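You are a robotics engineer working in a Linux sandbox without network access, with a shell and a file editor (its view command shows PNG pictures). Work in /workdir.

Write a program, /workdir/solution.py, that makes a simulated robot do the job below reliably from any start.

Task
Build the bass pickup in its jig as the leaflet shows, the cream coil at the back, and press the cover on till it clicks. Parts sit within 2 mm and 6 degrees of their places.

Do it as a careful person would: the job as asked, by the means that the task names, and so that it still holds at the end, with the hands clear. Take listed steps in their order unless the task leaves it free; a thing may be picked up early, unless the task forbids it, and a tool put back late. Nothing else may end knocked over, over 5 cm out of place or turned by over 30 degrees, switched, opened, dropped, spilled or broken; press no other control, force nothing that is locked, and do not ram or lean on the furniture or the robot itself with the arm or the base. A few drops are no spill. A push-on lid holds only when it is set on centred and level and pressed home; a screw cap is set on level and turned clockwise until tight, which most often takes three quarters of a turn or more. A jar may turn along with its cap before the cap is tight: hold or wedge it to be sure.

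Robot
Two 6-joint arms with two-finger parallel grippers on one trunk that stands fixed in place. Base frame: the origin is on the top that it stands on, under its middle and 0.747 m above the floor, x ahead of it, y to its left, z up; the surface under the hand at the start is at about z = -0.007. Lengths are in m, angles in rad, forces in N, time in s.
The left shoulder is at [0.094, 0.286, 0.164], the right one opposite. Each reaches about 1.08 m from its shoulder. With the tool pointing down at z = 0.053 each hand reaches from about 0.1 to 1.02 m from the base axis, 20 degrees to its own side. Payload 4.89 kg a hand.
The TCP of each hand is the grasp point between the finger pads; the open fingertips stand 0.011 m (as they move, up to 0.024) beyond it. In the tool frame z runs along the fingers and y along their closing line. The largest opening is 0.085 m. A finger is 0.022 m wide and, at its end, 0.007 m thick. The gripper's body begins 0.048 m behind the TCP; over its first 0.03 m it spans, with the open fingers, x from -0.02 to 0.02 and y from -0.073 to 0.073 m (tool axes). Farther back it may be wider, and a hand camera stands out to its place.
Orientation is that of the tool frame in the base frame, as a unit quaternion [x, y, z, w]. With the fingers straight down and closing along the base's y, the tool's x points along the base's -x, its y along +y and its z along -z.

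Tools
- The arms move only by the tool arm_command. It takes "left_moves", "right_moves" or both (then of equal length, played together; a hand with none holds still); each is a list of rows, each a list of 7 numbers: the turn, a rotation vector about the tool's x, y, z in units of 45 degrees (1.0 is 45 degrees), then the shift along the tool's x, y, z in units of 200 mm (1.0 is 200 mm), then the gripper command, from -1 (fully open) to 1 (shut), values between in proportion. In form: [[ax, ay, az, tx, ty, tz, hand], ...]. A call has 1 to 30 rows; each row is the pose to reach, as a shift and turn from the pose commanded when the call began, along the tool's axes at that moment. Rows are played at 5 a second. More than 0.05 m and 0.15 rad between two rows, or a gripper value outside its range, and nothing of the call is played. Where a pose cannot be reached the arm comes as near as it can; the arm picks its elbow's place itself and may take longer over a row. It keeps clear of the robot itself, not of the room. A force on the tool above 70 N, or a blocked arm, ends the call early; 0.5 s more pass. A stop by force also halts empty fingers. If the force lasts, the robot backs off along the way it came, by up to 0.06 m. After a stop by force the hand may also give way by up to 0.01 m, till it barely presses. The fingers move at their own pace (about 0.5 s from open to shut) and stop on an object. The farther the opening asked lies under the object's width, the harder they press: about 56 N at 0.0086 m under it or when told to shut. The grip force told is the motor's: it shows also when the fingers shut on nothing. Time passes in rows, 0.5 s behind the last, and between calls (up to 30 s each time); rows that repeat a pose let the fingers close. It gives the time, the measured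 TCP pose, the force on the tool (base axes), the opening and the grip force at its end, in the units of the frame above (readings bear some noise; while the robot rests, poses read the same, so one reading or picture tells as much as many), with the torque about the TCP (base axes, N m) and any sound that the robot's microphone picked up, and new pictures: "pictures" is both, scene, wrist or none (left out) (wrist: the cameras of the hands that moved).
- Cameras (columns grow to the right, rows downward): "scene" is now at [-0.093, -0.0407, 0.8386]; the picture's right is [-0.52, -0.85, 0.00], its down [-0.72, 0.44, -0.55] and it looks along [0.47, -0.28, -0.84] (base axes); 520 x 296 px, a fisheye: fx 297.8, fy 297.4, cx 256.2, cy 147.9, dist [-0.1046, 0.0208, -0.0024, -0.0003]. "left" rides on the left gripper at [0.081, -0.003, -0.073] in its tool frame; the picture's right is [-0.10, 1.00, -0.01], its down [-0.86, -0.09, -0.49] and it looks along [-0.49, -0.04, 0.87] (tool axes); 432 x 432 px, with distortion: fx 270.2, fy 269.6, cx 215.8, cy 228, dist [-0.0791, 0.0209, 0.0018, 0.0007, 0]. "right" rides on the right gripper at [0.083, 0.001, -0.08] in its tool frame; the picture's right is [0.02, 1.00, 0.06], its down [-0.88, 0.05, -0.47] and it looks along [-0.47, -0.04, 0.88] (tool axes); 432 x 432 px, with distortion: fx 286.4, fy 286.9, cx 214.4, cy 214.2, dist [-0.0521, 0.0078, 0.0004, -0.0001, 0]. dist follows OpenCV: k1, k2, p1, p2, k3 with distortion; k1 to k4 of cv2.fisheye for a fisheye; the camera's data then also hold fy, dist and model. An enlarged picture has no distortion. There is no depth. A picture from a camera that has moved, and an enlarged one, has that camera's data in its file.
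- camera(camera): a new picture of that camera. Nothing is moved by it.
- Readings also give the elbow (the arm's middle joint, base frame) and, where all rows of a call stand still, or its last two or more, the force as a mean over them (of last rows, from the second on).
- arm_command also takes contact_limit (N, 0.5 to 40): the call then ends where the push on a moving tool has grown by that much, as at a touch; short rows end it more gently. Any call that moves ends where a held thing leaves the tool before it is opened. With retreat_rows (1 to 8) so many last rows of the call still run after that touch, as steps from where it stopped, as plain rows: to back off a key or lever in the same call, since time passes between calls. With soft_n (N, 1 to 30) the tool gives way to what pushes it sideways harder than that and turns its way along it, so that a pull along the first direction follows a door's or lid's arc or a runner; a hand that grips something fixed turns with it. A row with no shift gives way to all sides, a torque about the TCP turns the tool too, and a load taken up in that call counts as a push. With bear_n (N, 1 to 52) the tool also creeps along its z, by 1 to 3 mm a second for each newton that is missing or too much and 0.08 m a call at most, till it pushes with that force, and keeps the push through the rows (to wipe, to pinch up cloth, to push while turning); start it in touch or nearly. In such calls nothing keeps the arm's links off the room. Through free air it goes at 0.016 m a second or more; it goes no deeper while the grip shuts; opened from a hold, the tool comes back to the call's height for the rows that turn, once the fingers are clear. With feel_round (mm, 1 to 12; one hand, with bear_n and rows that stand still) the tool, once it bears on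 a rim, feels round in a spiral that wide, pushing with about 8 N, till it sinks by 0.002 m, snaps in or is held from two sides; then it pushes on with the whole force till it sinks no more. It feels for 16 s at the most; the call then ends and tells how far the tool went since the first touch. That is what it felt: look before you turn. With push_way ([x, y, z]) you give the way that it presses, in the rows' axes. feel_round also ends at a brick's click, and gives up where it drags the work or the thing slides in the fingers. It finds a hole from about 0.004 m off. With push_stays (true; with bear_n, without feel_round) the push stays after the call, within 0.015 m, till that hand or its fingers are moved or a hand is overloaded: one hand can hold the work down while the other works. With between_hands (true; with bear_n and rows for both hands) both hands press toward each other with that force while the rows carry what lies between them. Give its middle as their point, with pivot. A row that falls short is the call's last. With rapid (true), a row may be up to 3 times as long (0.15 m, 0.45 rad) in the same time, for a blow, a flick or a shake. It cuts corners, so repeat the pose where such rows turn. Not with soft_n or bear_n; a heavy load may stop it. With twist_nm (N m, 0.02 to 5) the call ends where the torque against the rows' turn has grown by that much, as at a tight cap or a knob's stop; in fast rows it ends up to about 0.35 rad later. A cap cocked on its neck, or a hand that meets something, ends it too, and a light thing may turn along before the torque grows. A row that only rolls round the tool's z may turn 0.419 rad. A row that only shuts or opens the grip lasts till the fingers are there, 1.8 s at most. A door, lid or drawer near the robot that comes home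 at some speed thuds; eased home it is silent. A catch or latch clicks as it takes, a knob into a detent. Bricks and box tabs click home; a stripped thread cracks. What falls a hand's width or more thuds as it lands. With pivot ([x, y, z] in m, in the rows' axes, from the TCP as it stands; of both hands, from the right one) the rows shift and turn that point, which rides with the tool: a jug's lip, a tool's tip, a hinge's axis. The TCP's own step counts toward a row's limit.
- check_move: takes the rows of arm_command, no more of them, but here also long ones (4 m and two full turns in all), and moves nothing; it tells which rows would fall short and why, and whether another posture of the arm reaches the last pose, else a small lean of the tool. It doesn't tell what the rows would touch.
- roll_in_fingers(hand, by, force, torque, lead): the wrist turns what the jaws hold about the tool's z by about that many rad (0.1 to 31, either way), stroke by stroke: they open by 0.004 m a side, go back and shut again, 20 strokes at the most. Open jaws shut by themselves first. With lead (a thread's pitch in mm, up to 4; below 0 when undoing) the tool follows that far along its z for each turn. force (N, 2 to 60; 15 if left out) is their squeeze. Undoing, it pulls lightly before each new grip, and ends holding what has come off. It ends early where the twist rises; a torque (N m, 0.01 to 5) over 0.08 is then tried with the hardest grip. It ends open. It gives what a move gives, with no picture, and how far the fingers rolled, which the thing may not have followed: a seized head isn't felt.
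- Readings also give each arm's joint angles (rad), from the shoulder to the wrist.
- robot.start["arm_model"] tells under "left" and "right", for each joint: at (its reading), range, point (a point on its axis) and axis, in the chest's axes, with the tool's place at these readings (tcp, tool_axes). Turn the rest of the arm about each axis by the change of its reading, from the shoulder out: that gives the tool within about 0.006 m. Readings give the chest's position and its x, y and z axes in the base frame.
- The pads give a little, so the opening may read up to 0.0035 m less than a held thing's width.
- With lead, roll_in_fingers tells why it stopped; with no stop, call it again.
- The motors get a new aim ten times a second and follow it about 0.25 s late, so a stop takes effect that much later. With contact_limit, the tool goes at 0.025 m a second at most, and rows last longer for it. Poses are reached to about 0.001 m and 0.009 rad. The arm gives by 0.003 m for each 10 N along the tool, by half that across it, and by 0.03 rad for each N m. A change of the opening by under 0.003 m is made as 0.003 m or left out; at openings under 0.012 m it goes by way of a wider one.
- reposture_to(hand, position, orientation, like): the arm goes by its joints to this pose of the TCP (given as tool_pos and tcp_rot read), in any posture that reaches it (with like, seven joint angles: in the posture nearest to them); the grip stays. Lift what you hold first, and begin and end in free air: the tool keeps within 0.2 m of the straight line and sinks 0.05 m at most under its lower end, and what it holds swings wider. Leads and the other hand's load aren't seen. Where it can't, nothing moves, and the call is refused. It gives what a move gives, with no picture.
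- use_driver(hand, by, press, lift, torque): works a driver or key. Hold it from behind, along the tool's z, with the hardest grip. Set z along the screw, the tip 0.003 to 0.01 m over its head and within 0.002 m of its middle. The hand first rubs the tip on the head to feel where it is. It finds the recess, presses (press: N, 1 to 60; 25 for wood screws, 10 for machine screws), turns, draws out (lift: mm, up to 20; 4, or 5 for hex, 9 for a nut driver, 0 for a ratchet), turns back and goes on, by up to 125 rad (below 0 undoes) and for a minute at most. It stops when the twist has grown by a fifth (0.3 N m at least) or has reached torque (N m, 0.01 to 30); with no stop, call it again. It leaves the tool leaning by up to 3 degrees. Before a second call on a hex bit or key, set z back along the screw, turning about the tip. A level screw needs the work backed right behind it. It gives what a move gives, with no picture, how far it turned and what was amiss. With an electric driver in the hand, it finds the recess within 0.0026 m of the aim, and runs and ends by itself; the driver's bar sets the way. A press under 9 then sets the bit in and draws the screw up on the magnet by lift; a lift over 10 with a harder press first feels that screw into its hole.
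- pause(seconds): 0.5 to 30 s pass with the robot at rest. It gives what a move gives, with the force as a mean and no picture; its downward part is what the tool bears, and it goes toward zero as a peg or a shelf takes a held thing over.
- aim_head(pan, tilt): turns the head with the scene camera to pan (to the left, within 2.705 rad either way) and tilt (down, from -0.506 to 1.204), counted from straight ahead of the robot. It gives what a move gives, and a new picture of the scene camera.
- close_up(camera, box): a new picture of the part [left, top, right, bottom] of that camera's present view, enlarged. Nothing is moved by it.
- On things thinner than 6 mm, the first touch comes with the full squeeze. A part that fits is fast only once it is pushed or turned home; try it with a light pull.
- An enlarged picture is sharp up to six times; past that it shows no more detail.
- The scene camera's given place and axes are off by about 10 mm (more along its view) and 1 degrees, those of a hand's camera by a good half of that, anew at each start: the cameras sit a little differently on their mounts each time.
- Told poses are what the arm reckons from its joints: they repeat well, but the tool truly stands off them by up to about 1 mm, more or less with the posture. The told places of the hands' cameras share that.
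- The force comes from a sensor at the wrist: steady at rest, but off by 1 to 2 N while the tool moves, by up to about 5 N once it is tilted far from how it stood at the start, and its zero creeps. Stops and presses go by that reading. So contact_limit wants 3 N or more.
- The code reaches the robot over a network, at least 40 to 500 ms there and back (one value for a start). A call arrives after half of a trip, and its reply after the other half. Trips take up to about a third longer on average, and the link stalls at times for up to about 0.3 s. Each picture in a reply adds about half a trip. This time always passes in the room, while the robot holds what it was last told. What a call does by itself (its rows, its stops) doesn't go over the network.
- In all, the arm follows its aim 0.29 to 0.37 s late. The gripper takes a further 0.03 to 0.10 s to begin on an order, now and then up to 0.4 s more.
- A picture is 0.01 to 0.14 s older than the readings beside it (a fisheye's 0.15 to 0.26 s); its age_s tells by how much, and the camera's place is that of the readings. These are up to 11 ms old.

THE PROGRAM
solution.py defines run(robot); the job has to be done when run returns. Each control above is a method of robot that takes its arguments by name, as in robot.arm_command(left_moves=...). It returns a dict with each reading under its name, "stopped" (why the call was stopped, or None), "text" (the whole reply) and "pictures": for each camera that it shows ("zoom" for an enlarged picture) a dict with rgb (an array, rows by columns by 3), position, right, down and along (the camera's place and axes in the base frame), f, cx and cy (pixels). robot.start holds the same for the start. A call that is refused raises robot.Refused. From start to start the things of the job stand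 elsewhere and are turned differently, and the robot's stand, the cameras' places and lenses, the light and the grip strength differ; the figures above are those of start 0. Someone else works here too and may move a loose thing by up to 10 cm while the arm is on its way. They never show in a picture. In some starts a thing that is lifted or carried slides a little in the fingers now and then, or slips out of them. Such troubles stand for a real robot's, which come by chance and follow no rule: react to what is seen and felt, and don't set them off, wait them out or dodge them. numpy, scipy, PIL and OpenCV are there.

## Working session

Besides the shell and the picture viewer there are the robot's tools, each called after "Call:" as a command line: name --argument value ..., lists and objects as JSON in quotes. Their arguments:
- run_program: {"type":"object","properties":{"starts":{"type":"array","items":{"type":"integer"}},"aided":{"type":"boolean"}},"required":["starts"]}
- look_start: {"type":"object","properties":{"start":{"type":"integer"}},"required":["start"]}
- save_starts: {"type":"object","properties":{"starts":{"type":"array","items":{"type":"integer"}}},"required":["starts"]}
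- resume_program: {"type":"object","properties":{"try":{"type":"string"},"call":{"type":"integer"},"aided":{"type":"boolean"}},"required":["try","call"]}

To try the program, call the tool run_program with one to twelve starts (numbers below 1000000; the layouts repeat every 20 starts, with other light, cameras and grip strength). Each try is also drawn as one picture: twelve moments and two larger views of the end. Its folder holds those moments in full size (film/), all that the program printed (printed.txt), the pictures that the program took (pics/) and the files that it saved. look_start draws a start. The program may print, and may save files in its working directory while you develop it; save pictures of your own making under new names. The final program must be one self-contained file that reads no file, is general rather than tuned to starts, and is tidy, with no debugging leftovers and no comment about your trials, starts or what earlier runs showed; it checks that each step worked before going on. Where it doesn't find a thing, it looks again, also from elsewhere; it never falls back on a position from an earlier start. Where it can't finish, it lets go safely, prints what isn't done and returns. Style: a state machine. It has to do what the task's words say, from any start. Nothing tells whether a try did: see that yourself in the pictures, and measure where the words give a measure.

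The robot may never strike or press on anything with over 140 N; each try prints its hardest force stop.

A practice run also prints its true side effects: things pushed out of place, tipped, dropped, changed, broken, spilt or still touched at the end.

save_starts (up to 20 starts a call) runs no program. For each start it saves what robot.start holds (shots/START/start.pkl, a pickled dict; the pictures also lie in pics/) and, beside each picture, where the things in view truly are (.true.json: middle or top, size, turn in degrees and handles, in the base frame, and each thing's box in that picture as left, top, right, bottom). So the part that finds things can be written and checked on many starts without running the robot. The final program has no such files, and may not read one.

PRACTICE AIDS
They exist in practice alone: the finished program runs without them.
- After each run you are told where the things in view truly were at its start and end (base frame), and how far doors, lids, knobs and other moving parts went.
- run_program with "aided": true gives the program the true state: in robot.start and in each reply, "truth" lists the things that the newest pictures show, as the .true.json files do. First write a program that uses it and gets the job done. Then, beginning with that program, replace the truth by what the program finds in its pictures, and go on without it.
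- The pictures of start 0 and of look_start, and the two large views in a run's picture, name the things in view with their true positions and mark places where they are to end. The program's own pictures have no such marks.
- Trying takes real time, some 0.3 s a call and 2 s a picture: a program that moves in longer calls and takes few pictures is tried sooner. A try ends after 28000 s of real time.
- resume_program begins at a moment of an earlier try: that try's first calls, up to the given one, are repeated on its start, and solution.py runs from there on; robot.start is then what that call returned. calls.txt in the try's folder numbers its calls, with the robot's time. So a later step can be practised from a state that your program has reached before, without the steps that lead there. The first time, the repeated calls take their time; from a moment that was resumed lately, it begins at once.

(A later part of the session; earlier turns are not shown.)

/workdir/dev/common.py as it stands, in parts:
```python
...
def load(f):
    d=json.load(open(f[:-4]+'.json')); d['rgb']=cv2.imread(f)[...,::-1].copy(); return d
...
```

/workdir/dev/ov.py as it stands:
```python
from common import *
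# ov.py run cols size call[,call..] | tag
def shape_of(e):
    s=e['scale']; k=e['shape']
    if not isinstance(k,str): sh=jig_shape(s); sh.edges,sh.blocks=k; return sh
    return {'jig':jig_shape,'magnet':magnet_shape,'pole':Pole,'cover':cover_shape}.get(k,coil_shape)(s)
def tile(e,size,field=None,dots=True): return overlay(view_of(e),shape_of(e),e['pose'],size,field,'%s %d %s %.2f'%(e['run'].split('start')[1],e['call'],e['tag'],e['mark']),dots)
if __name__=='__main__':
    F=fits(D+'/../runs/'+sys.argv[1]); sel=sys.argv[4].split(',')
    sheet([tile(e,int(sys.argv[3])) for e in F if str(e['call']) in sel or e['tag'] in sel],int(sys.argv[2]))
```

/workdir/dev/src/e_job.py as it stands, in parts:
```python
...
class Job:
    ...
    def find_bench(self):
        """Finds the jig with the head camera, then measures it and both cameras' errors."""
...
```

```bash
cd /workdir; n=$(grep -n "STATE choose cover" runs/013_start5/dev.log | head -1 | cut -d: -f1); sed -n "$n,+130p" runs/013_start5/dev.log | sed 's/stopped in row.*asked;/STOP/' | cut -c1-210
```

```text
355 STATE choose cover
355 STATE locate cover
356   plan left cost 0.13 gap 5 yaw -72.81 lean 0.0 refused 0
358   cmd l 5 [470.6 -60.5 113.2] err [ 0.36  0.73  0.47  3.56 -3.01 -0.93] F [0.1, 1.0, -0.6] open 85.2 0.0    t 485.1
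359   first [-1.53  0.09 -0.78] True 0.84
359 STATE grasp cover
360   plan left cost 0.13 gap 5 yaw -72.75 lean 0.0 refused 0
361   cmd l 6 [454.4 -18.   71.4] err [ 0.22 -0.76 -0.51 -1.51 -2.58  0.05] F [0.1, 0.9, 0.2] open 74.4 0.1    t 487.8
362   tri -0.35 0.75 0.74
362   tilt [-0.25  0.03 -0.39  4.43  1.17 -0.61] 0.75 
362   second [455.37 -18.27  16.69] moved [ 0.2  -0.31  0.82] foot -0.09 uv [-17.95 154.33] 0.8
363   cmd l 3 [454.4 -18.   71.4] err [ 0.12 -0.42 -0.28 -1.51 -2.58  0.05] F [0.1, 0.9, 0.2] open 60.4 0.0    t 490.0
364   cmd l 9 [455.5 -18.2  38.9] err [ 0.08  0.11 -0.19 -2.82 -3.84  0.83] F [0.0, 1.0, -0.1] open 60.4 0.1 {'contact_limit': 5}   t 492.6
365   cmd l 3 [455.4 -18.2  39. ] err [ 0.08 -0.03 -0.22 -2.82 -3.84  0.83] F [0.2, 0.6, 0.0] open 50.4 53.7    t 494.9
366   cmd l 4 [455.2 -18.3  86.5] err [ 0.05 -0.24  0.59  3.1   4.21  0.83] F [0.2, 0.7, -0.7] open 50.4 54.1    t 496.6
366 STATE carry cover
367   cmd l 7 [303.2 -52.9  86.7] err [ 0.44  0.17 -0.2   5.81  1.34  0.08] F [-0.4, 0.7, -0.1] open 50.4 54.6    t 498.8
367 STATE insert cover
368   hold still [-0.19  0.06 -0.05 -0.29  2.24  1.63] 0.73 free [-0.03  0.06 -0.4  -2.23 -1.15  1.05] 0.77
369   jig [-0.38 -0.29 -0.46 -0.    0.01  1.75] 0.61
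370   cmd l 1 [303.2 -53.6  78.9] err [-0.06 -0.44  0.57 -3.24  0.72  0.09] F [-0.4, 0.9, -0.5] open 50.4 54.3    t 500.6
371   cmd l 2 [303.1 -53.6  76. ] err [-0.07 -0.25 -0.53 -3.24  0.72  0.09] F [-0.2, 0.9, -0.3] open 50.4 53.6 {'contact_limit': 5}   t 501.9
372   hold still [ 0.06 -0.05 -0.03 -0.51 -0.58 -1.27] 0.77 free [ 0.21 -0.08 -0.3  -1.5  -3.1  -1.6 ] 0.79
373   cmd l 1 [303.3 -53.8  73.7] err [-0.35 -0.14  0.3  -3.24  0.72  0.09] F [-0.1, 0.8, -0.2] open 50.4 54.5    t 503.4
374   cmd l 11 [303.3 -53.5  53. ] err [-0.06 -0.1  -1.   -1.91  2.21  0.09] F [-0.8, 2.3, 3.2] open 50.4 54.4 {'contact_limit': 5}  snap t 506.4
374   inserted [ 0.05 -0.15  0.5 ] 
375   cmd l 3 [303.4 -53.5  52.1] err [-0.05  0.02  0.1  -1.91  2.21  0.09] F [-0.1, 0.5, 0.2] open 57.2 0.0    t 508.0
376   cmd l 3 [303.3 -53.6  71.8] err [-0.22 -0.1   0.4  -1.91  2.21  0.09] F [-0.2, 0.9, -0.2] open 57.2 0.0    t 509.5
377   cmd l 1 [303.3 -53.7  77.8] err [-0.28 -0.1   0.02 -1.91  2.21  0.09] F [-0.1, 1.0, -1.2] open 57.2 0.0    t 510.5
377 STATE verify cover
378   cmd l 3 [303.3 -53.7  77.8] err [-0.23 -0.08  0.02 -1.91  2.21  0.09] F [0.4, 1.0, -0.7] open 85.2 0.2    t 512.1
379   jig [-0.73 -0.55 -0.46  0.   -0.    1.14] 0.66
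380   VERIFY cover [ 0.49  0.08 -0.11 -5.53 -1.12  1.4 ] 0.8 True
380 STATE press cover
381   cmd l 3 [303.3 -53.7  77.7] err [-0.23 -0.08  0.12 -1.91  2.21  0.09] F [-0.1, 0.7, -1.1] open 0.0 73.2    t 514.7
382   cmd l 1 [303.5 -53.5  82.1] err [-0.5   0.27 -0.01 -1.33 -1.49 -1.08] F [-0.2, 0.9, -0.9] open 0.0 73.5    t 515.7
383   cmd l 8 [303.6 -53.1  65.2] err [-0.11  0.41 -2.11 -1.33 -1.49 -1.08] F [0.0, 0.6, 0.4] open 0.0 81.4 {'contact_limit': 4} STOP the commanded pose now lies on the row's line, as far along as the tool got 
383   felt -0.89
384   cmd l 12 [303.5 -53.3  64.7] err [-0.28  0.22  0.5  -1.33 -1.49 -1.08] F [-4.8, 6.4, 25.2] open 0.0 81.6 {'bear_n': 25}   t 521.5
385   cmd l 5 [303.5 -53.2  70.5] err [ 0.1   0.01  0.2  -0.   -0.   -0.  ] F [-0.2, 0.9, -0.4] open 0.0 73.0    t 523.3
386   cmd l 4 [303.5 -53.   65.3] err [-0.    0.33 -2.21 -1.33 -1.49 -1.08] F [0.1, 0.8, 0.4] open 0.0 81.8 {'contact_limit': 4} STOP the commanded pose now lies on the row's line, as far along as the tool got 
386   felt -0.79
387   cmd l 12 [303.6 -53.1  64.4] err [-0.04  0.29  0.91 -3.82 -1.28 -0.81] F [-4.8, 9.9, 39.8] open 0.0 81.8 {'bear_n': 40}   t 528.3
388   cmd l 6 [303.5 -52.9  70.6] err [ 0.21 -0.08 -0.2   2.82  0.16 -0.  ] F [0.0, 0.6, -0.3] open 0.0 72.3    t 530.4
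389   cmd l 4 [302.9 -53.1  65.3] err [-0.03 -0.28 -2.21  5.81 -2.5  -1.08] F [-0.1, 0.7, 0.2] open 0.0 82.0 {'contact_limit': 4} STOP the commanded pose now lies on the row's line, as far along as the tool got
389   felt -0.79
390   cmd l 12 [302.8 -53.3  64.2] err [-0.19 -0.47  1.08  4.02 -2.25 -0.81] F [-10.1, 9.5, 52.4] open 0.0 81.5 {'bear_n': 52}   t 535.4
391   cmd l 7 [302.9 -52.8  70.4] err [ 0.48  0.16 -0.2   2.82  0.16 -0.  ] F [0.4, 0.4, 0.0] open 0.0 73.0    t 537.6
392   cmd l 4 [303.  -52.5  65.1] err [ 0.55 -0.11 -2.01  2.66  2.99  4.57] F [-0.6, 1.4, 0.3] open 0.0 81.6 {'contact_limit': 4} STOP the commanded pose now lies on the row's line, as far along as the tool got
392   PRESSED -0.99 False
393   cmd l 1 [302.9 -52.7  77.8] err [ 0.32 -0.13  0.02  1.92  3.65  4.83] F [0.4, 0.6, -0.4] open 0.0 72.7    t 540.5
393 STATE take_back cover
393 STATE locate cover
394   plan left cost 0.12 gap 5 yaw -83.33 lean -0.0 refused 0
396   cmd l 2 [308.4 -98.  127. ] err [ 0.2  -0.23  0.02 -4.36  5.45  5.96] F [0.0, 1.0, -0.3] open 85.2 0.1    t 542.0
397   first [-19.45   0.05   4.66] True 0.33
397 STATE pass_over cover
397 STATE survey cover
398   cmd l 6 [308.9 -99.1 360.3] err [-1.    0.19 -0.3  -4.36  5.45  5.96] F [-0.1, 1.0, -0.1] open 85.2 0.1    t 544.7
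399   cmd l 20 [517.9 632.2 362.6] err [-1.81 -1.85 -2.6  -5.45 -3.21  6.41] F [0.3, 0.5, 0.0] open 85.2 0.0    t 549.5
400   cmd l 17 [-119.3  808.3  361.4] err [ 1.54  2.17 -1.4   1.03 -2.64 -3.69] F [0.0, 0.7, 0.0] open 85.2 0.1    t 553.7
407   seen cover [292.83 -52.35  54.31] 96.56 True 0.47
407 STATE choose cover
407 STATE locate cover
408   cmd r 20 [ 492.9 -477.7  357.3] err [ 0.1   1.4   2.7   3.9  -0.88 -3.27] F [0.4, 0.2, -0.4] open 85.2 0.0    t 562.0
409   cmd r 12 [304.7 -53.5 361.8] err [-0.82 -0.41 -1.8   0.56  4.44  6.27] F [0.5, 0.0, -0.2] open 85.2 0.1    t 565.3
410   plan right cost 0.2 gap 5 yaw 96.56 lean -0.0 refused 0
412   cmd r 8 [286.7  -7.7 151.8] err [-0.07  0.99 -0.47  0.28 -2.47  1.39] F [0.1, -0.2, 0.2] open 85.2 0.1    t 567.9
413   first [ 11.65  -2.27 -23.7 ] True 0.81
413 STATE grasp cover
414   plan right cost 0.2 gap 5 yaw 96.47 lean 0.0 refused 0
415   cmd r 6 [304.2 -54.   85.4] err [-0.64  0.21  0.23 -2.5  -6.2  -0.25] F [0.5, -0.3, 0.0] open 74.4 0.0    t 570.7
416   tri -6.86 0.77 0.29
416   tilt [ 0.01  0.02 -0.02  2.53 -0.66  0.33] 0.77 
416   second [304.34 -54.55  30.8 ] moved [-0.15  0.08  0.2 ] foot 14.13 uv [0.9  0.43] 0.75
417   cmd r 3 [304.1 -53.9  85.5] err [-0.42  0.19  0.01 -2.5  -6.2  -0.25] F [0.5, -0.4, -0.1] open 60.4 0.0    t 573.0
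418   cmd r 9 [304.4 -54.1  52.8] err [-0.44 -0.1   0.02 -2.05 -5.39  1.67] F [0.1, 0.1, -0.1] open 60.4 0.6 {'contact_limit': 5}   t 575.6
419   cmd r 3 [304.2 -54.1  53.2] err [-0.31  0.13 -0.38  0.77 -5.22  1.67] F [0.0, -0.1, -0.1] open 50.4 53.8    t 577.2
420   cmd r 3 [303.5 -54.3  86.9] err [-0.19  0.85  0.17 -2.05 -5.39  1.67] F [0.4, -0.1, -3.6] open 50.4 54.0    t 578.6
420 STATE carry cover
421   cmd r 1 [303.8 -52.6  87.1] err [ 0.09 -0.58 -0.2   0.77 -5.22  1.67] F [0.3, -0.1, -4.0] open 50.4 54.1    t 579.6
421 STATE insert cover
422   hold still [ 0.28 -0.12 -0.02  0.19  0.92 -0.04] 0.76 free [ 0.39 -0.11 -0.14  0.4   0.03 -0.01] 0.77
423   jig [-0.05  0.28  0.   -0.   -0.01  0.45] 0.42
424   cmd r 1 [303.7 -53.   80.3] err [-0.47  0.17 -0.32  0.77 -5.22  1.67] F [0.7, 0.1, -3.3] open 50.4 54.5    t 581.6
425   cmd r 2 [303.7 -53.   76.3] err [-0.47  0.17 -0.32  0.77 -5.22  1.67] F [0.6, 0.0, -3.3] open 50.4 53.7 {'contact_limit': 5}   t 582.8
426   hold still [-0.59  0.29 -0.02  0.16  0.14  0.35] 0.77 free [-0.54  0.3  -0.13  0.32 -1.45  0.48] 0.78
427   cmd r 1 [304.7 -52.9  74.5] err [ 0.13 -0.54  0.    0.77 -5.22  1.67] F [0.8, -0.1, -3.4] open 50.4 54.6    t 584.4
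428   cmd r 11 [303.9 -53.1  56.9] err [ 0.24  0.28 -4.4   0.77 -5.22  1.67] F [0.5, -0.4, -2.9] open 50.4 54.1 {'contact_limit': 5} STOP the commanded pose now lies on the row's line, as far along as the tool 
428   inserted [ 0.23 -0.28  3.9 ] 
429   cmd r 3 [303.9 -53.1  56.8] err [ 0.2   0.25  0.1   0.77 -5.22  1.67] F [0.3, -0.1, 0.0] open 57.2 0.1    t 589.1
430   cmd r 3 [303.5 -53.1  76.9] err [ 0.14  0.66 -0.    0.77 -5.22  1.67] F [0.4, -0.3, -0.2] open 57.2 0.0    t 590.5
431   cmd r 1 [304.7 -53.   77.9] err [ 0.16 -0.65 -0.08  0.77 -5.22  1.67] F [0.8, 0.1, -0.6] open 57.2 0.1    t 591.5
431 STATE verify cover
432   cmd r 3 [303.8 -53.2  77.7] err [ 0.25  0.26  0.12  0.77 -5.22  1.67] F [0.5, -0.1, -0.4] open 85.2 0.1    t 593.1
433   jig [ 0.18  0.2  -0.    0.   -0.01 -0.21] 0.69
434   VERIFY cover [ 0.12 -0.09  1.68 -2.8  35.79  1.76] 0.77 True
434 STATE press cover
435   cmd r 3 [304.3 -53.   77.7] err [ 0.11 -0.26  0.12  0.77 -5.22  1.67] F [0.7, -0.4, -0.3] open 0.0 46.9    t 595.7
436   cmd r 1 [304.5 -54.   82.3] err [ 0.2  -0.46  0.24  0.32 -5.65  0.39] F [0.4, -0.3, -0.7] open 0.0 47.3    t 596.7
437   cmd r 8 [304.3 -53.7  67.3] err [-0.12 -0.3  -3.76 -2.5  -5.81  0.39] F [0.6, -0.1, -0.3] open 0.0 47.2 {'contact_limit': 4} STOP the commanded pose now lies on the row's line, as far along as the tool go
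437   felt 0.76
438   cmd r 12 [304.7 -53.2  65. ] err [-0.56 -0.7   2.3   3.31 -8.31  3.22] F [-2.9, -2.1, 25.7] open 0.0 81.8 {'bear_n': 25}   t 602.3
439   cmd r 5 [303.7 -53.5  71. ] err [ 0.19  1.03 -0.   -5.8   2.51  0.02] F [0.6, -0.1, -0.3] open 0.0 46.6    t 604.1
440   cmd r 4 [304.  -54.3  65.6] err [ 0.44  0.07 -2.06 -1.65  4.16  3.22] F [0.6, 0.1, -0.1] open 0.0 81.9 {'contact_limit': 4} STOP the commanded pose now lies on the row's line, as far along as the tool got
440   felt -0.94
441   cmd r 12 [304.2 -54.1  64.9] err [ 0.33 -0.02  0.65  0.35  6.4   2.41] F [-5.8, -8.0, 40.0] open 0.0 81.4 {'bear_n': 40}   t 609.1
442   cmd r 6 [303.9 -54.2  72.1] err [ 0.07  0.31 -1.2  -2.82 -0.16 -0.01] F [1.0, 0.0, -0.7] open 0.0 47.2    t 611.1
443   cmd r 4 [303.9 -54.2  65.6] err [ 0.33  0.16 -2.06 -8.31 -3.3  -5.25] F [0.4, -0.1, 0.1] open 0.0 81.2 {'contact_limit': 4} STOP the commanded pose now lies on the row's line, as far along as the tool got
443   felt -0.94
444   cmd r 12 [304.2 -54.   64.7] err [ 0.05 -0.16  0.91 -4.45 -2.73 -6.06] F [-8.4, -10.5, 53.8] open 0.0 82.3 {'bear_n': 52}   t 616.1
445   cmd r 7 [303.3 -54.1  72. ] err [-0.01  0.91 -1.3  -2.65 -2.99 -0.  ] F [-0.1, 0.3, -0.6] open 0.0 47.7    t 618.4
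446   cmd r 4 [303.5 -54.2  65.6] err [ 0.28  0.55 -2.06 -1.33 -1.49  3.22] F [0.3, 0.2, 0.4] open 0.0 81.1 {'contact_limit': 4} STOP the commanded pose now lies on the row's line, as far along as the tool got 
446   PRESSED -0.94 False
447   cmd r 1 [302.9 -54.3  77.6] err [ 0.23  1.09  0.22 -0.29 -1.08  4.53] F [0.3, 0.3, -0.5] open 0.0 47.4    t 621.2
447 STATE take_back cover
447 STATE locate cover
448   plan right cost 0.21 gap 5 yaw 96.61 lean -0.04 refused 0
450   cmd r 2 [298.8  -9.9 129.9] err [-0.23  0.1  -0.63  0.5   3.07  4.97] F [0.8, -0.1, 0.0] open 84.8 0.2    t 622.7
451   first [ 0.78  0.56 -1.72] True 0.79
451 STATE grasp cover
452   plan right cost 0.2 gap 5 yaw 96.63 lean -0.0 refused 0
453   cmd r 6 [304.6 -53.2  85.5] err [-0.24  0.1   0.06 -5.56 -2.98  5.34] F [0.4, 0.1, -0.5] open 74.8 0.0    t 625.5
454   tri -7.01 0.71 0.25
454   tilt [ 0.02  0.03 -0.05  2.33 -1.05  0.66] 0.71 
454   second [304.38 -53.39  30.68] moved [-0.34  0.04  0.14] foot 14.0 uv [-0.24  0.61] 0.74
455   cmd r 3 [304.6 -53.3  85.4] err [-0.07  0.08  0.14 -5.01 -2.69  4.8 ] F [0.3, 0.2, -0.3] open 60.8 0.1    t 627.7
456   cmd r 9 [304.1 -53.2  52.7] err [-0.23  0.27  0.   -5.05 -2.53  4.31] F [0.0, 0.0, -0.3] open 60.8 0.6 {'contact_limit': 5}   t 630.4
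457   cmd r 3 [304.2 -53.3  53.1] err [-0.06  0.11 -0.4  -2.23 -2.36  4.31] F [0.3, -0.4, 0.3] open 50.4 53.3    t 632.7
458   cmd r 3 [304.  -53.4  87.2] err [ 0.02  0.32 -0.1  -5.05 -2.53  4.31] F [0.6, -0.1, -3.5] open 50.4 53.6    t 634.1
458 STATE carry cover
```

```bash
cd /workdir; n=$(grep -n "STATE choose pole 4 of the black" runs/013_start1/dev.log | head -1 | cut -d: -f1); sed -n "$n,\$p" runs/013_start1/dev.log | grep -v "cmd " | cut -c1-150 | head -90
```

```text
346 STATE choose pole 4 of the black coil
346 STATE locate pole 4 of the black coil
371   CAL left [234.89  17.59  19.69] -1.48 scale 101.22 [ 0.97  1.36  6.03 -7.22 10.03  2.86] miss 0.4
390 STATE pass_over pole 4 of the black coil
390 STATE choose pole 4 of the black coil
390 STATE locate pole 4 of the black coil
391   plan right cost 8.92 gap 2.5 yaw 122.16 lean 0.52 refused 0
394   first [-14.61  -5.3  -11.49] False 0.48
394 STATE pass_over pole 4 of the black coil
394 STATE choose pole 4 of the black coil
394 STATE survey pole 4 of the black coil
404   seen cover [328.8   56.11  18.25] 14.98 True 0.9
404   seen pole [ 200.6  -114.51   17.93] -0.82 False 0.43
404 STATE choose pole 4 of the black coil
404 STATE locate pole 4 of the black coil
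408   plan right cost 2.02 gap 5 yaw -0.82 lean -0.0 refused 0
411   first [-0.54 17.79 -0.25] False 0.39
411 STATE pass_over pole 4 of the black coil
411 STATE choose pole 4 of the black coil
411 STATE survey pole 4 of the black coil
421   seen cover [329.2   56.06  18.25] 14.98 True 0.89
421   seen pole [ 204.92 -153.53   17.93] 7.66 False 0.43
421 STATE choose pole 4 of the black coil
421 STATE locate pole 4 of the black coil
425   plan right cost 1.97 gap 5 yaw 7.66 lean -0.0 refused 0
428   first [-2.94 26.51  3.97] False 0.28
428 STATE pass_over pole 4 of the black coil
428 STATE choose pole 4 of the black coil
428 STATE sweep pole 4 of the black coil
431   swept [ 180.   -120.      6.29] [ 203.43 -116.3    10.21] 0.52
434   swept [ 180.   -240.      6.29] [ 215.25 -244.34   -5.88] 0.44
437   swept [ 300.   -120.      6.29] [276.6  -86.69  -8.42] 0.41
440   swept [ 300.   -240.      6.29] [ 260.34 -272.5     0.19] 0.27
443   swept [  60.   -120.      6.29] [ 108.49 -154.8    26.97] 0.38
446   swept [180.     0.     6.29] [203.46   6.07   0.7 ] 0.35
449   swept [  60.   -240.      6.29] [ 129.98 -164.14  -12.99] 0.29
452   swept [300.     0.     6.29] [264.56 -25.89  10.96] 0.29
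455   swept [ 180.   -360.      6.29] [ 150.48 -436.88    8.37] 0.35
458   swept [60.    0.    6.29] [ 8.62 33.34 27.2 ] 0.34
461   swept [ 420.   -120.      6.29] [482.97 -80.68  22.81] 0.46
464   swept [ 300.   -360.      6.29] [ 297.82 -293.98  -23.8 ] 0.21
467   swept [ 420.   -240.      6.29] [ 439.46 -259.24   30.1 ] 0.27
471   swept [420.     0.     6.29] [477.8  -53.6   29.08] 0.4
474   swept [180.   120.     6.29] [112.76 196.04  -8.67] 0.33
477   swept [300.   120.     6.29] [254.92  74.13  11.62] 0.31
480   swept [ 420.   -360.      6.29] [ 471.56 -279.98   -0.85] 0.2
483   swept [ 60.   120.     6.29] [109.06 191.95   5.42] 0.32
486   swept [ 540.   -120.      6.29] [475.87 -62.45  29.17] 0.39
489   swept [ 540.   -240.      6.29] [ 458.73 -172.     20.56] 0.23
492   swept [420.   120.     6.29] [498.84  34.24 -12.85] 0.37
495   swept [540.     0.     6.29] [584.4  -25.49  -2.79] 0.45
498   swept [ 540.   -360.      6.29] [ 474.44 -274.97  -24.09] 0.15
501   swept [180.   240.     6.29] [112.12 218.18   5.74] 0.42
504   swept [300.   240.     6.29] [246.85 316.07 -16.22] 0.16
507   swept [ 60.   240.     6.29] [ 94.79 290.66  26.65] 0.41
510   swept [540.   120.     6.29] [509.64  47.   -16.  ] 0.43
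513   swept [420.   240.     6.29] [471.39 216.45   7.89] 0.46
519   swept [180.   360.     6.29] [150.63 436.46   7.62] 0.39
523   swept [300.   360.     6.29] [333.78 315.96 -16.63] 0.25
531   swept [ 60.   360.     6.29] [  1.93 408.08   5.37] 0.33
535   swept [420.   360.     6.29] [401.27 323.78  -8.35] 0.34
536 STATE give_up pole 4 of the black coil
```

```bash
cd /workdir
sed -n 372,376p runs/013_start1/calls.txt | cut -c1-400; ls runs/013_start1/film runs/013_start1/pics | grep -v zoom | head -30; python - <<'E'
import pickle
s=pickle.load(open('shots/1/start.pkl','rb')); import pprint; pprint.pprint(s['arm_model'],width=200); print(s['chest position'])
E
```

```text
372 485.7 s check_move
373 485.8 s check_move
374 485.9 s check_move
375 486.1 s check_move
376 486.2 s check_move
runs/013_start1/film:
00_0s.png
01_44s.png
02_74s.png
03_109s.png
04_152s.png
05_191s.png
06_266s.png
07_330s.png
08_434s.png
09_554s.png
10_615s.png
11_716s.png

runs/013_start1/pics:
000_left.json
000_left.png
000_right.json
000_right.png
000_scene.json
000_scene.png
009_scene.json
009_scene.png
194_scene.json
194_scene.png
325_scene.json
325_scene.png
440_scene.json
440_scene.png
458_scene.json
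{'left': {'at': [0.21764, 0.06702, 0.00017, 1.69943, 1.7654, 1.5701, 0.2166],
          'axis': [[0.0, 0.0, -1.0], [0.216, 0.9764, 0.0], [0.0, 0.0, 0.0], [0.216, 0.9764, 0.0], [-0.216, -0.9764, 0.0], [0.9764, -0.216, -0.0009], [0.001, 0.0005, 1.0]],
          'point': [[0.06, 0.42, 0.0], [0.0302, 0.2853, 0.0], [0.0302, 0.2853, 0.0], [0.0863, 0.407, 0.4241], [0.4617, 0.324, 0.3479], [0.4343, 0.2, 0.3479], [0.5318, 0.1783, 0.2478]],
          'range': [[-2.96706, 2.96706], [-1.65806, 1.95477], [0.0, 0.0], [0.03491, 2.86234], [-1.15192, 4.76475], [-2.96706, 2.96706], [-3.05433, 3.05433]],
          'slides': [False, False, False, False, False, False, False],
          'tcp': [0.5317, 0.1783, 0.1058],
          'tool_axes': [[-1.0, 0.0011, 0.001], [0.0011, 1.0, -0.0005], [-0.001, -0.0005, -1.0]]},
 'right': {'at': [0.11624, -0.02723, 0.0, 1.83696, 1.81078, 1.57202, 0.11606],
           'axis': [[0.0, 0.0, 1.0], [-0.1159, 0.9933, 0.0], [0.0, 0.0, 0.0], [-0.1159, 0.9933, 0.0], [0.1159, -0.9933, 0.0], [-0.9933, -0.1159, -0.0011], [0.0013, -0.0011, -1.0]],
           'point': [[0.06, -0.42, 0.0], [0.044, -0.2829, 0.0], [0.044, -0.2829, 0.0], [0.0477, -0.4144, 0.4249], [0.426, -0.3702, 0.3321], [0.4113, -0.2441, 0.3321], [0.5107, -0.2326, 0.2322]],
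           'range': [[-2.96706, 2.96706], [-1.65806, 1.95477], [0.0, 0.0], [0.03491, 2.86234], [-1.15192, 4.76475], [-2.96706, 2.96706], [-3.05433, 3.05433]],
           'slides': [False, False, False, False, False, False, False],
           'tcp': [0.5109, -0.2328, 0.0902],
           'tool_axes': [[-1.0, 0.0, -0.0013], [0.0, 1.0, -0.0011], [0.0013, -0.0011, -1.0]]}}
[0.0, 0.0001, 0.1641]
```

View /workdir/runs/013_start1/film.png

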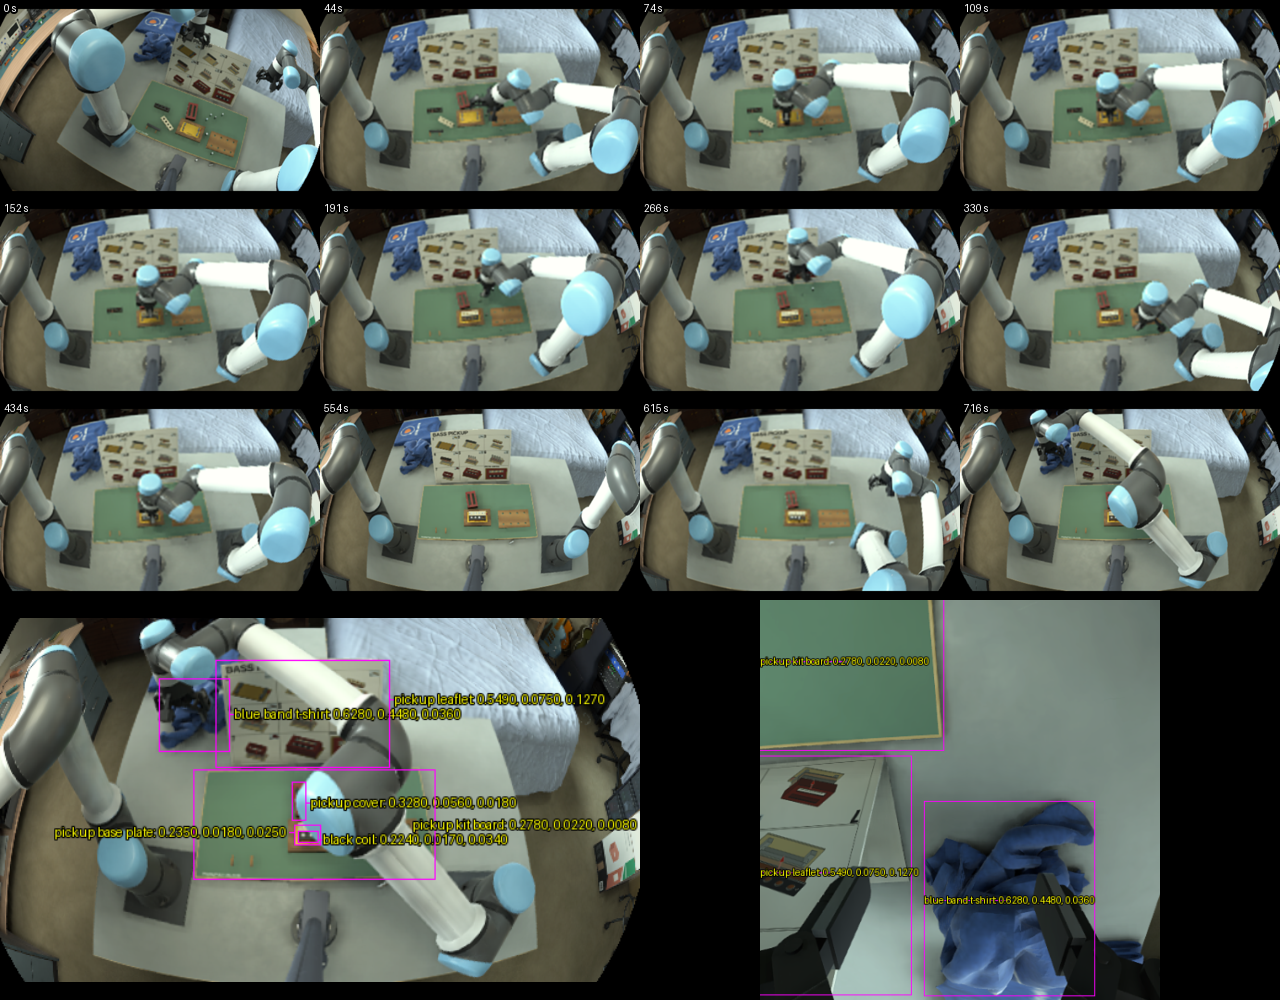

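```bash
cd /workdir; grep -E "seen|plan|first|STATE (surv|pass)" runs/013_start1/dev.log | cut -c1-120 | sed -n 14,90p; cd dev; python ov.py 013_start1 3 520 394,411,428,431,443,449
```

```text
33   seen pole [ 204.46 -152.49   17.93] -1.18 False 0.43
34   plan right cost 0.09 gap 5 yaw 92.93 lean -0.0 refused 0
37   first [ 0.87 -0.19  0.01] True 0.69
38   plan right cost 0.09 gap 5 yaw 92.51 lean -0.0 refused 0
79   plan right cost 0.0 gap 5 yaw 63.02 lean -0.0 refused 0
82   first [ 0.4  -0.31  1.01] True 0.72
83   plan right cost 0.01 gap 5 yaw 63.28 lean -0.0 refused 0
112   plan right cost 0.13 gap 5 yaw 95.82 lean -0.0 refused 0
115   first [ 0.41 -0.39 -0.11] True 0.58
116   plan right cost 0.13 gap 5 yaw 95.97 lean 0.0 refused 0
136   plan right cost 0.1 gap 5 yaw 60.0 lean 0.0 refused 0
139   first [-0.54 -0.28 -1.28] True 0.63
140   plan right cost 0.1 gap 5 yaw 60.0 lean -0.0 refused 0
160   plan right cost 0.0 gap 5 yaw 60.0 lean 0.0 refused 0
163   first [-0.13  0.79 -0.33] True 0.48
163 STATE pass_over pole 2 of the cream coil
163 STATE survey pole 2 of the cream coil
173   seen cover [328.81  56.11  18.25] 14.98 True 0.91
173   seen pole [324.82 -33.1   18.44] 0.0 True 0.78
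173   seen pole [358.41 -43.07  18.44] 0.0 True 0.78
173   seen pole [ 393.4  -103.68   18.44] -0.0 True 0.77
173   seen pole [ 172.01 -133.78   18.44] -0.0 True 0.75
173   seen pole [250.4  -65.28  18.44] 0.0 True 0.74
173   seen pole [110.31 -77.95   6.59] 0.0 True 0.64
173   seen pole [ 120.17 -160.81   -1.  ] 121.51 False 0.5
173   seen pole [ 200.62 -114.69   17.93] 0.15 False 0.44
173   seen pole [ 113.55 -152.56    6.6 ] 0.0 True 0.43
177   plan right cost 0.02 gap 5 yaw 45.0 lean 0.0 refused 0
180   first [ 0.01 -0.32  0.19] True 0.68
181   plan right cost 0.02 gap 5 yaw 45.0 lean -0.0 refused 0
201   plan right cost 0.02 gap 5 yaw 30.0 lean 0.0 refused 0
204   first [-0.36 -0.75  0.37] True 0.68
205   plan right cost 0.02 gap 5 yaw 30.0 lean -0.0 refused 0
225   plan right cost 0.01 gap 5 yaw 30.0 lean 0.0 refused 0
228   first [-0.75 -0.67  0.56] True 0.68
229   plan right cost 0.01 gap 5 yaw 30.0 lean -0.0 refused 0
249   plan right cost 0.01 gap 5 yaw 45.0 lean 0.0 refused 0
252   first [-0.44  0.33 -0.59] True 0.65
253   plan right cost 0.01 gap 5 yaw 45.0 lean -0.0 refused 0
273   plan right cost 0.01 gap 5 yaw 45.0 lean 0.0 refused 0
276   first [ 0.    0.02 -0.18] True 0.71
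277   plan right cost 0.01 gap 5 yaw 45.0 lean -0.0 refused 0
285 STATE survey pole 2 of the black coil
295   seen cover [328.81  56.1   18.25] 14.97 True 0.91
295   seen pole [249.89 -65.67  18.44] 0.0 True 0.72
295   seen pole [110.29 -77.98   6.59] 0.0 True 0.66
295   seen pole [19.   19.47 -1.  ] 88.43 False 0.5
295   seen pole [ 120.12 -160.49   -1.  ] 122.16 False 0.45
299   plan right cost 0.01 gap 5 yaw 45.0 lean 0.0 refused 0
302   first [-0.2  -0.18 -0.02] True 0.75
303   plan right cost 0.01 gap 5 yaw 45.0 lean -0.0 refused 0
323   plan right cost 0.0 gap 5 yaw 60.0 lean 0.0 refused 0
326   first [ 0.18  1.05 -1.27] True 0.5
327   plan right cost 0.15 gap 5 yaw 15.0 lean -0.0 refused 0
390 STATE pass_over pole 4 of the black coil
391   plan right cost 8.92 gap 2.5 yaw 122.16 lean 0.52 refused 0
394   first [-14.61  -5.3  -11.49] False 0.48
394 STATE pass_over pole 4 of the black coil
394 STATE survey pole 4 of the black coil
404   seen cover [328.8   56.11  18.25] 14.98 True 0.9
404   seen pole [ 200.6  -114.51   17.93] -0.82 False 0.43
408   plan right cost 2.02 gap 5 yaw -0.82 lean -0.0 refused 0
411   first [-0.54 17.79 -0.25] False 0.39
411 STATE pass_over pole 4 of the black coil
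411 STATE survey pole 4 of the black coil
421   seen cover [329.2   56.06  18.25] 14.98 True 0.89
421   seen pole [ 204.92 -153.53   17.93] 7.66 False 0.43
425   plan right cost 1.97 gap 5 yaw 7.66 lean -0.0 refused 0
428   first [-2.94 26.51  3.97] False 0.28
428 STATE pass_over pole 4 of the black coil
```

View /workdir/pics/m.png

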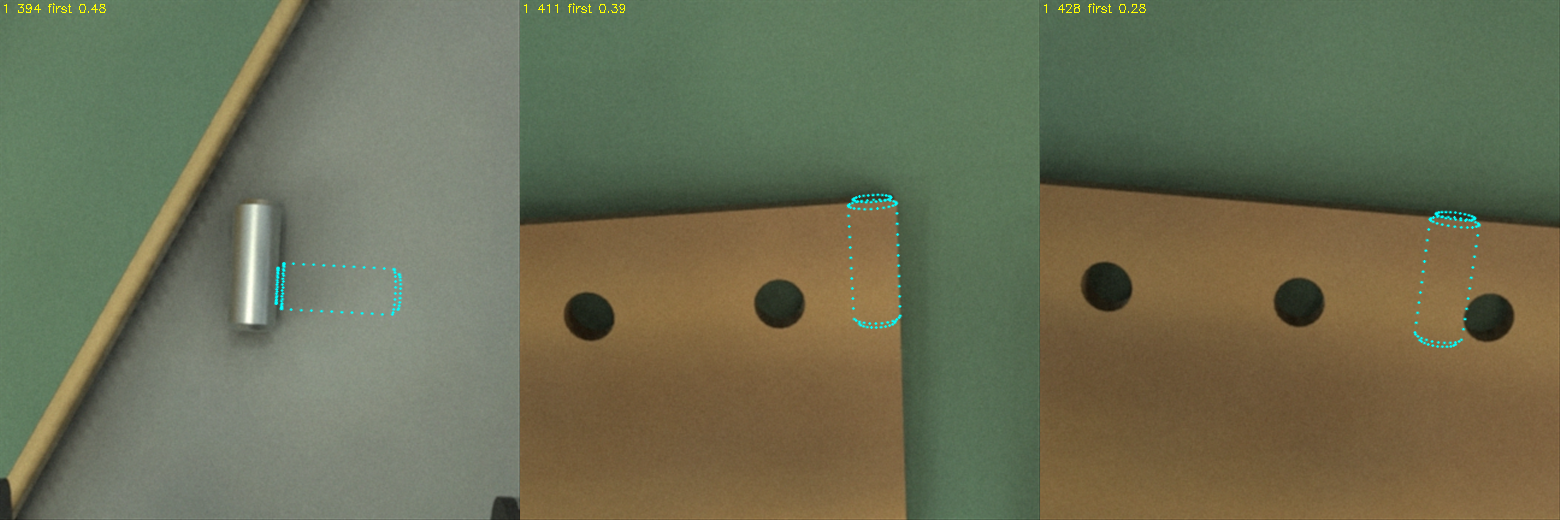

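```bash
cd /workdir; cat > dev/ev.sh <<'E'
for d in /workdir/runs/$1_start*; do echo "== $(basename $d) $(grep CAL $d/dev.log | awk '{print $3, $(NF-0)}' | tr '\n' ' ') $(tail -1 $d/printed.txt)"; grep -E "SLID|REFUSED|CORRECTED|TILTED|PRESSED|FAILED|HEAVY|MOVED|STATE (pass_over|survey|sweep|dropped|set_down|stand_up|take_back|give_up|roll_over|topple|find_bench.*[a-z])" $d/dev.log | head -${2:-25} | sed -E 's/ +/ /g; s/STATE //; s/ of the//; s/inserted//' | cut -c1-60 | tr '\n' '|'; echo; done
E
sh dev/ev.sh 013; grep -h -E "  tri" runs/013_start[146789]/dev.log | awk '{printf "%s/%s/%s ", $3,$4,$5}'
```

```text
== 013_start1 right 0.17 left 0.4  Not done: pole 4 of the black coil, cover
52  [-0.18 -0.12 7.63] REFUSED|56  [0.03 0.83 7.32] REFUSED|60  [ 0.46 -0.24 7.11] REFUSED|64  [-1.08 -0.48 7.21] REFUSED|68  [0.37 0.66 7.42] REFUSED|97  [-0.26 -0.01 4.41] REFUSED|97 CORRECTED 1.47|101  [ 0.5 -0.58 5.55] REFUSED|163 pass_over pole 2 cream coil|163 survey pole 2 cream coil|283 dropped pole 2 black coil|285 survey pole 2 black coil|390 pass_over pole 4 black coil|394 pass_over pole 4 black coil|394 survey pole 4 black coil|411 pass_over pole 4 black coil|411 survey pole 4 black coil|428 pass_over pole 4 black coil|428 sweep pole 4 black coil|536 give_up pole 4 black coil|
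== 013_start4 right 0.39 left 0.27  The pickup is built and its cover has clicked home.
52  [-0.55 0.01 7.03] REFUSED|56  [-0.39 -0.24 7.14] REFUSED|60  [0.74 0.63 7.44] REFUSED|64  [-0.75 -0.33 7.25] REFUSED|68  [0.43 0.59 7.35] REFUSED|72  [-0.14 -0.31 7.06] REFUSED|76  [ 1.36 -0.38 7.36] REFUSED|80  [-1.85 0.02 7.16] REFUSED|84  [0.84 0.83 7.58] REFUSED|132 set_down black coil|433 PRESSED -0.93 True|
== 013_start5 right 0.26 left 0.23  Not done: cover
62 PRESSED -0.95 False|331 pass_over pole 4 black coil|392 PRESSED -0.99 False|393 take_back cover|397 pass_over cover|397 survey cover|446 PRESSED -0.94 False|447 take_back cover|484 PRESSED -0.84 False|485 take_back cover|522 PRESSED -0.94 False|523 take_back cover|536 SLID|537 set_down cover|551 tilt [-1.42 0.53 -2.46 44.89 86.04 1.84] 0.75 TILTED|581 PRESSED -0.74 False|582 take_back cover|619 PRESSED -1.14 False|620 take_back cover|657 PRESSED -1.04 False|658 take_back cover|695 PRESSED -1.04 False|696 take_back cover|733 PRESSED -0.84 False|734 take_back cover|
== 013_start6 right 0.27  The pickup is built and its cover has clicked home.
51 SLID|53  [-1.13 0.61 11.58] REFUSED|55 SLID|57  [0.51 0.21 6.72] REFUSED|59 SLID|95 PRESSED 0.28 False|185 SLID|187  [ 0.47 0.24 23.41] REFUSED|187 CORRECTED -2.65|189 SLID|239  [-0.11 -0.02 20.29] REFUSED|243  [-0.39 0.15 20.28] REFUSED|354 PRESSED -0.39 True|
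== 013_start7 right 0.17 left 0.23  The pickup is built and its cover has clicked home.
62 PRESSED -0.43 False|362 PRESSED -0.71 True|
== 013_start8 right 0.28  The pickup is built and its cover has clicked home.
51 SLID|53  [-0.66 0.08 2.95] REFUSED|55 SLID|66 PRESSED -0.65 False|95 PRESSED -0.08 False|346 PRESSED -0.66 True|
== 013_start9 right 0.21 left 0.3  The pickup is built and its cover has clicked home.
53  [-1.01 0.4 7.48] REFUSED|57  [-0. -0.46 7.48] REFUSED|70 PRESSED -0.88 False|99 PRESSED -0.36 False|175 PRESSED -0.86 False|275 pass_over pole 2 black coil|275 survey pole 2 black coil|363 pass_over pole 4 black coil|423 PRESSED -0.63 True|
-0.27/0.66/0.65 0.53/0.71/0.67 0.1/0.58/0.58 0.54/0.64/0.6 -0.17/0.7/0.7 -0.14/0.53/0.53 -0.12/0.66/0.66 0.83/0.65/0.58 -0.22/0.52/0.52 0.85/0.52/0.51 0.1/0.63/0.63 0.47/0.65/0.62 -0.29/0.58/0.57 -0.11/0.6/0.58 -0.21/0.55/0.55 -0.28/0.6/0.6 0.76/0.73/0.64 -0.1/0.7/0.7 -0.55/0.79/0.74 -0.26/0.6/0.6 -0.78/0.59/0.59 0.32/0.61/0.59 0.09/0.69/0.69 -0.38/0.68/0.68 -0.71/0.58/0.56 0.1/0.64/0.63 -0.3/0.68/0.67 -0.39/0.74/0.71 -0.71/0.77/0.69 -0.76/0.78/0.67 -0.28/0.8/0.77 -1.22/0.75/0.6 -1.57/0.74/0.59 -0.41/0.78/0.74 0.54/0.78/0.78 -0.59/0.7/0.66 -0.48/0.7/0.69 0.31/0.83/0.81 -0.13/0.76/0.76 0.75/0.89/0.78 0.21/0.77/0.77 0.38/0.87/0.84 -0.08/0.8/0.8 -0.09/0.84/0.84 -0.15/0.65/0.65 0.21/0.87/0.86 -0.75/0.67/0.62 -0.6/0.76/0.7 0.89/0.79/0.76 0.76/0.82/0.71 0.75/0.72/0.62 1.3/0.8/0.63 0.62/0.77/0.7 0.62/0.83/0.75 0.63/0.84/0.75 0.54/0.68/0.63 0.43/0.8/0.76 1.14/0.76/0.64 1.18/0.8/0.61 0.41/0.83/0.79 -0.05/0.68/0.68 0.39/0.73/0.71 0.02/0.75/0.75 -0.21/0.58/0.58 1.07/0.76/0.65 0.98/0.82/0.68 1.79/0.53/0.52 -0.83/0.82/0.72 1.02/0.68/0.59 0.69/0.65/0.6 -0.47/0.65/0.65 -0.43/0.82/0.8 
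```

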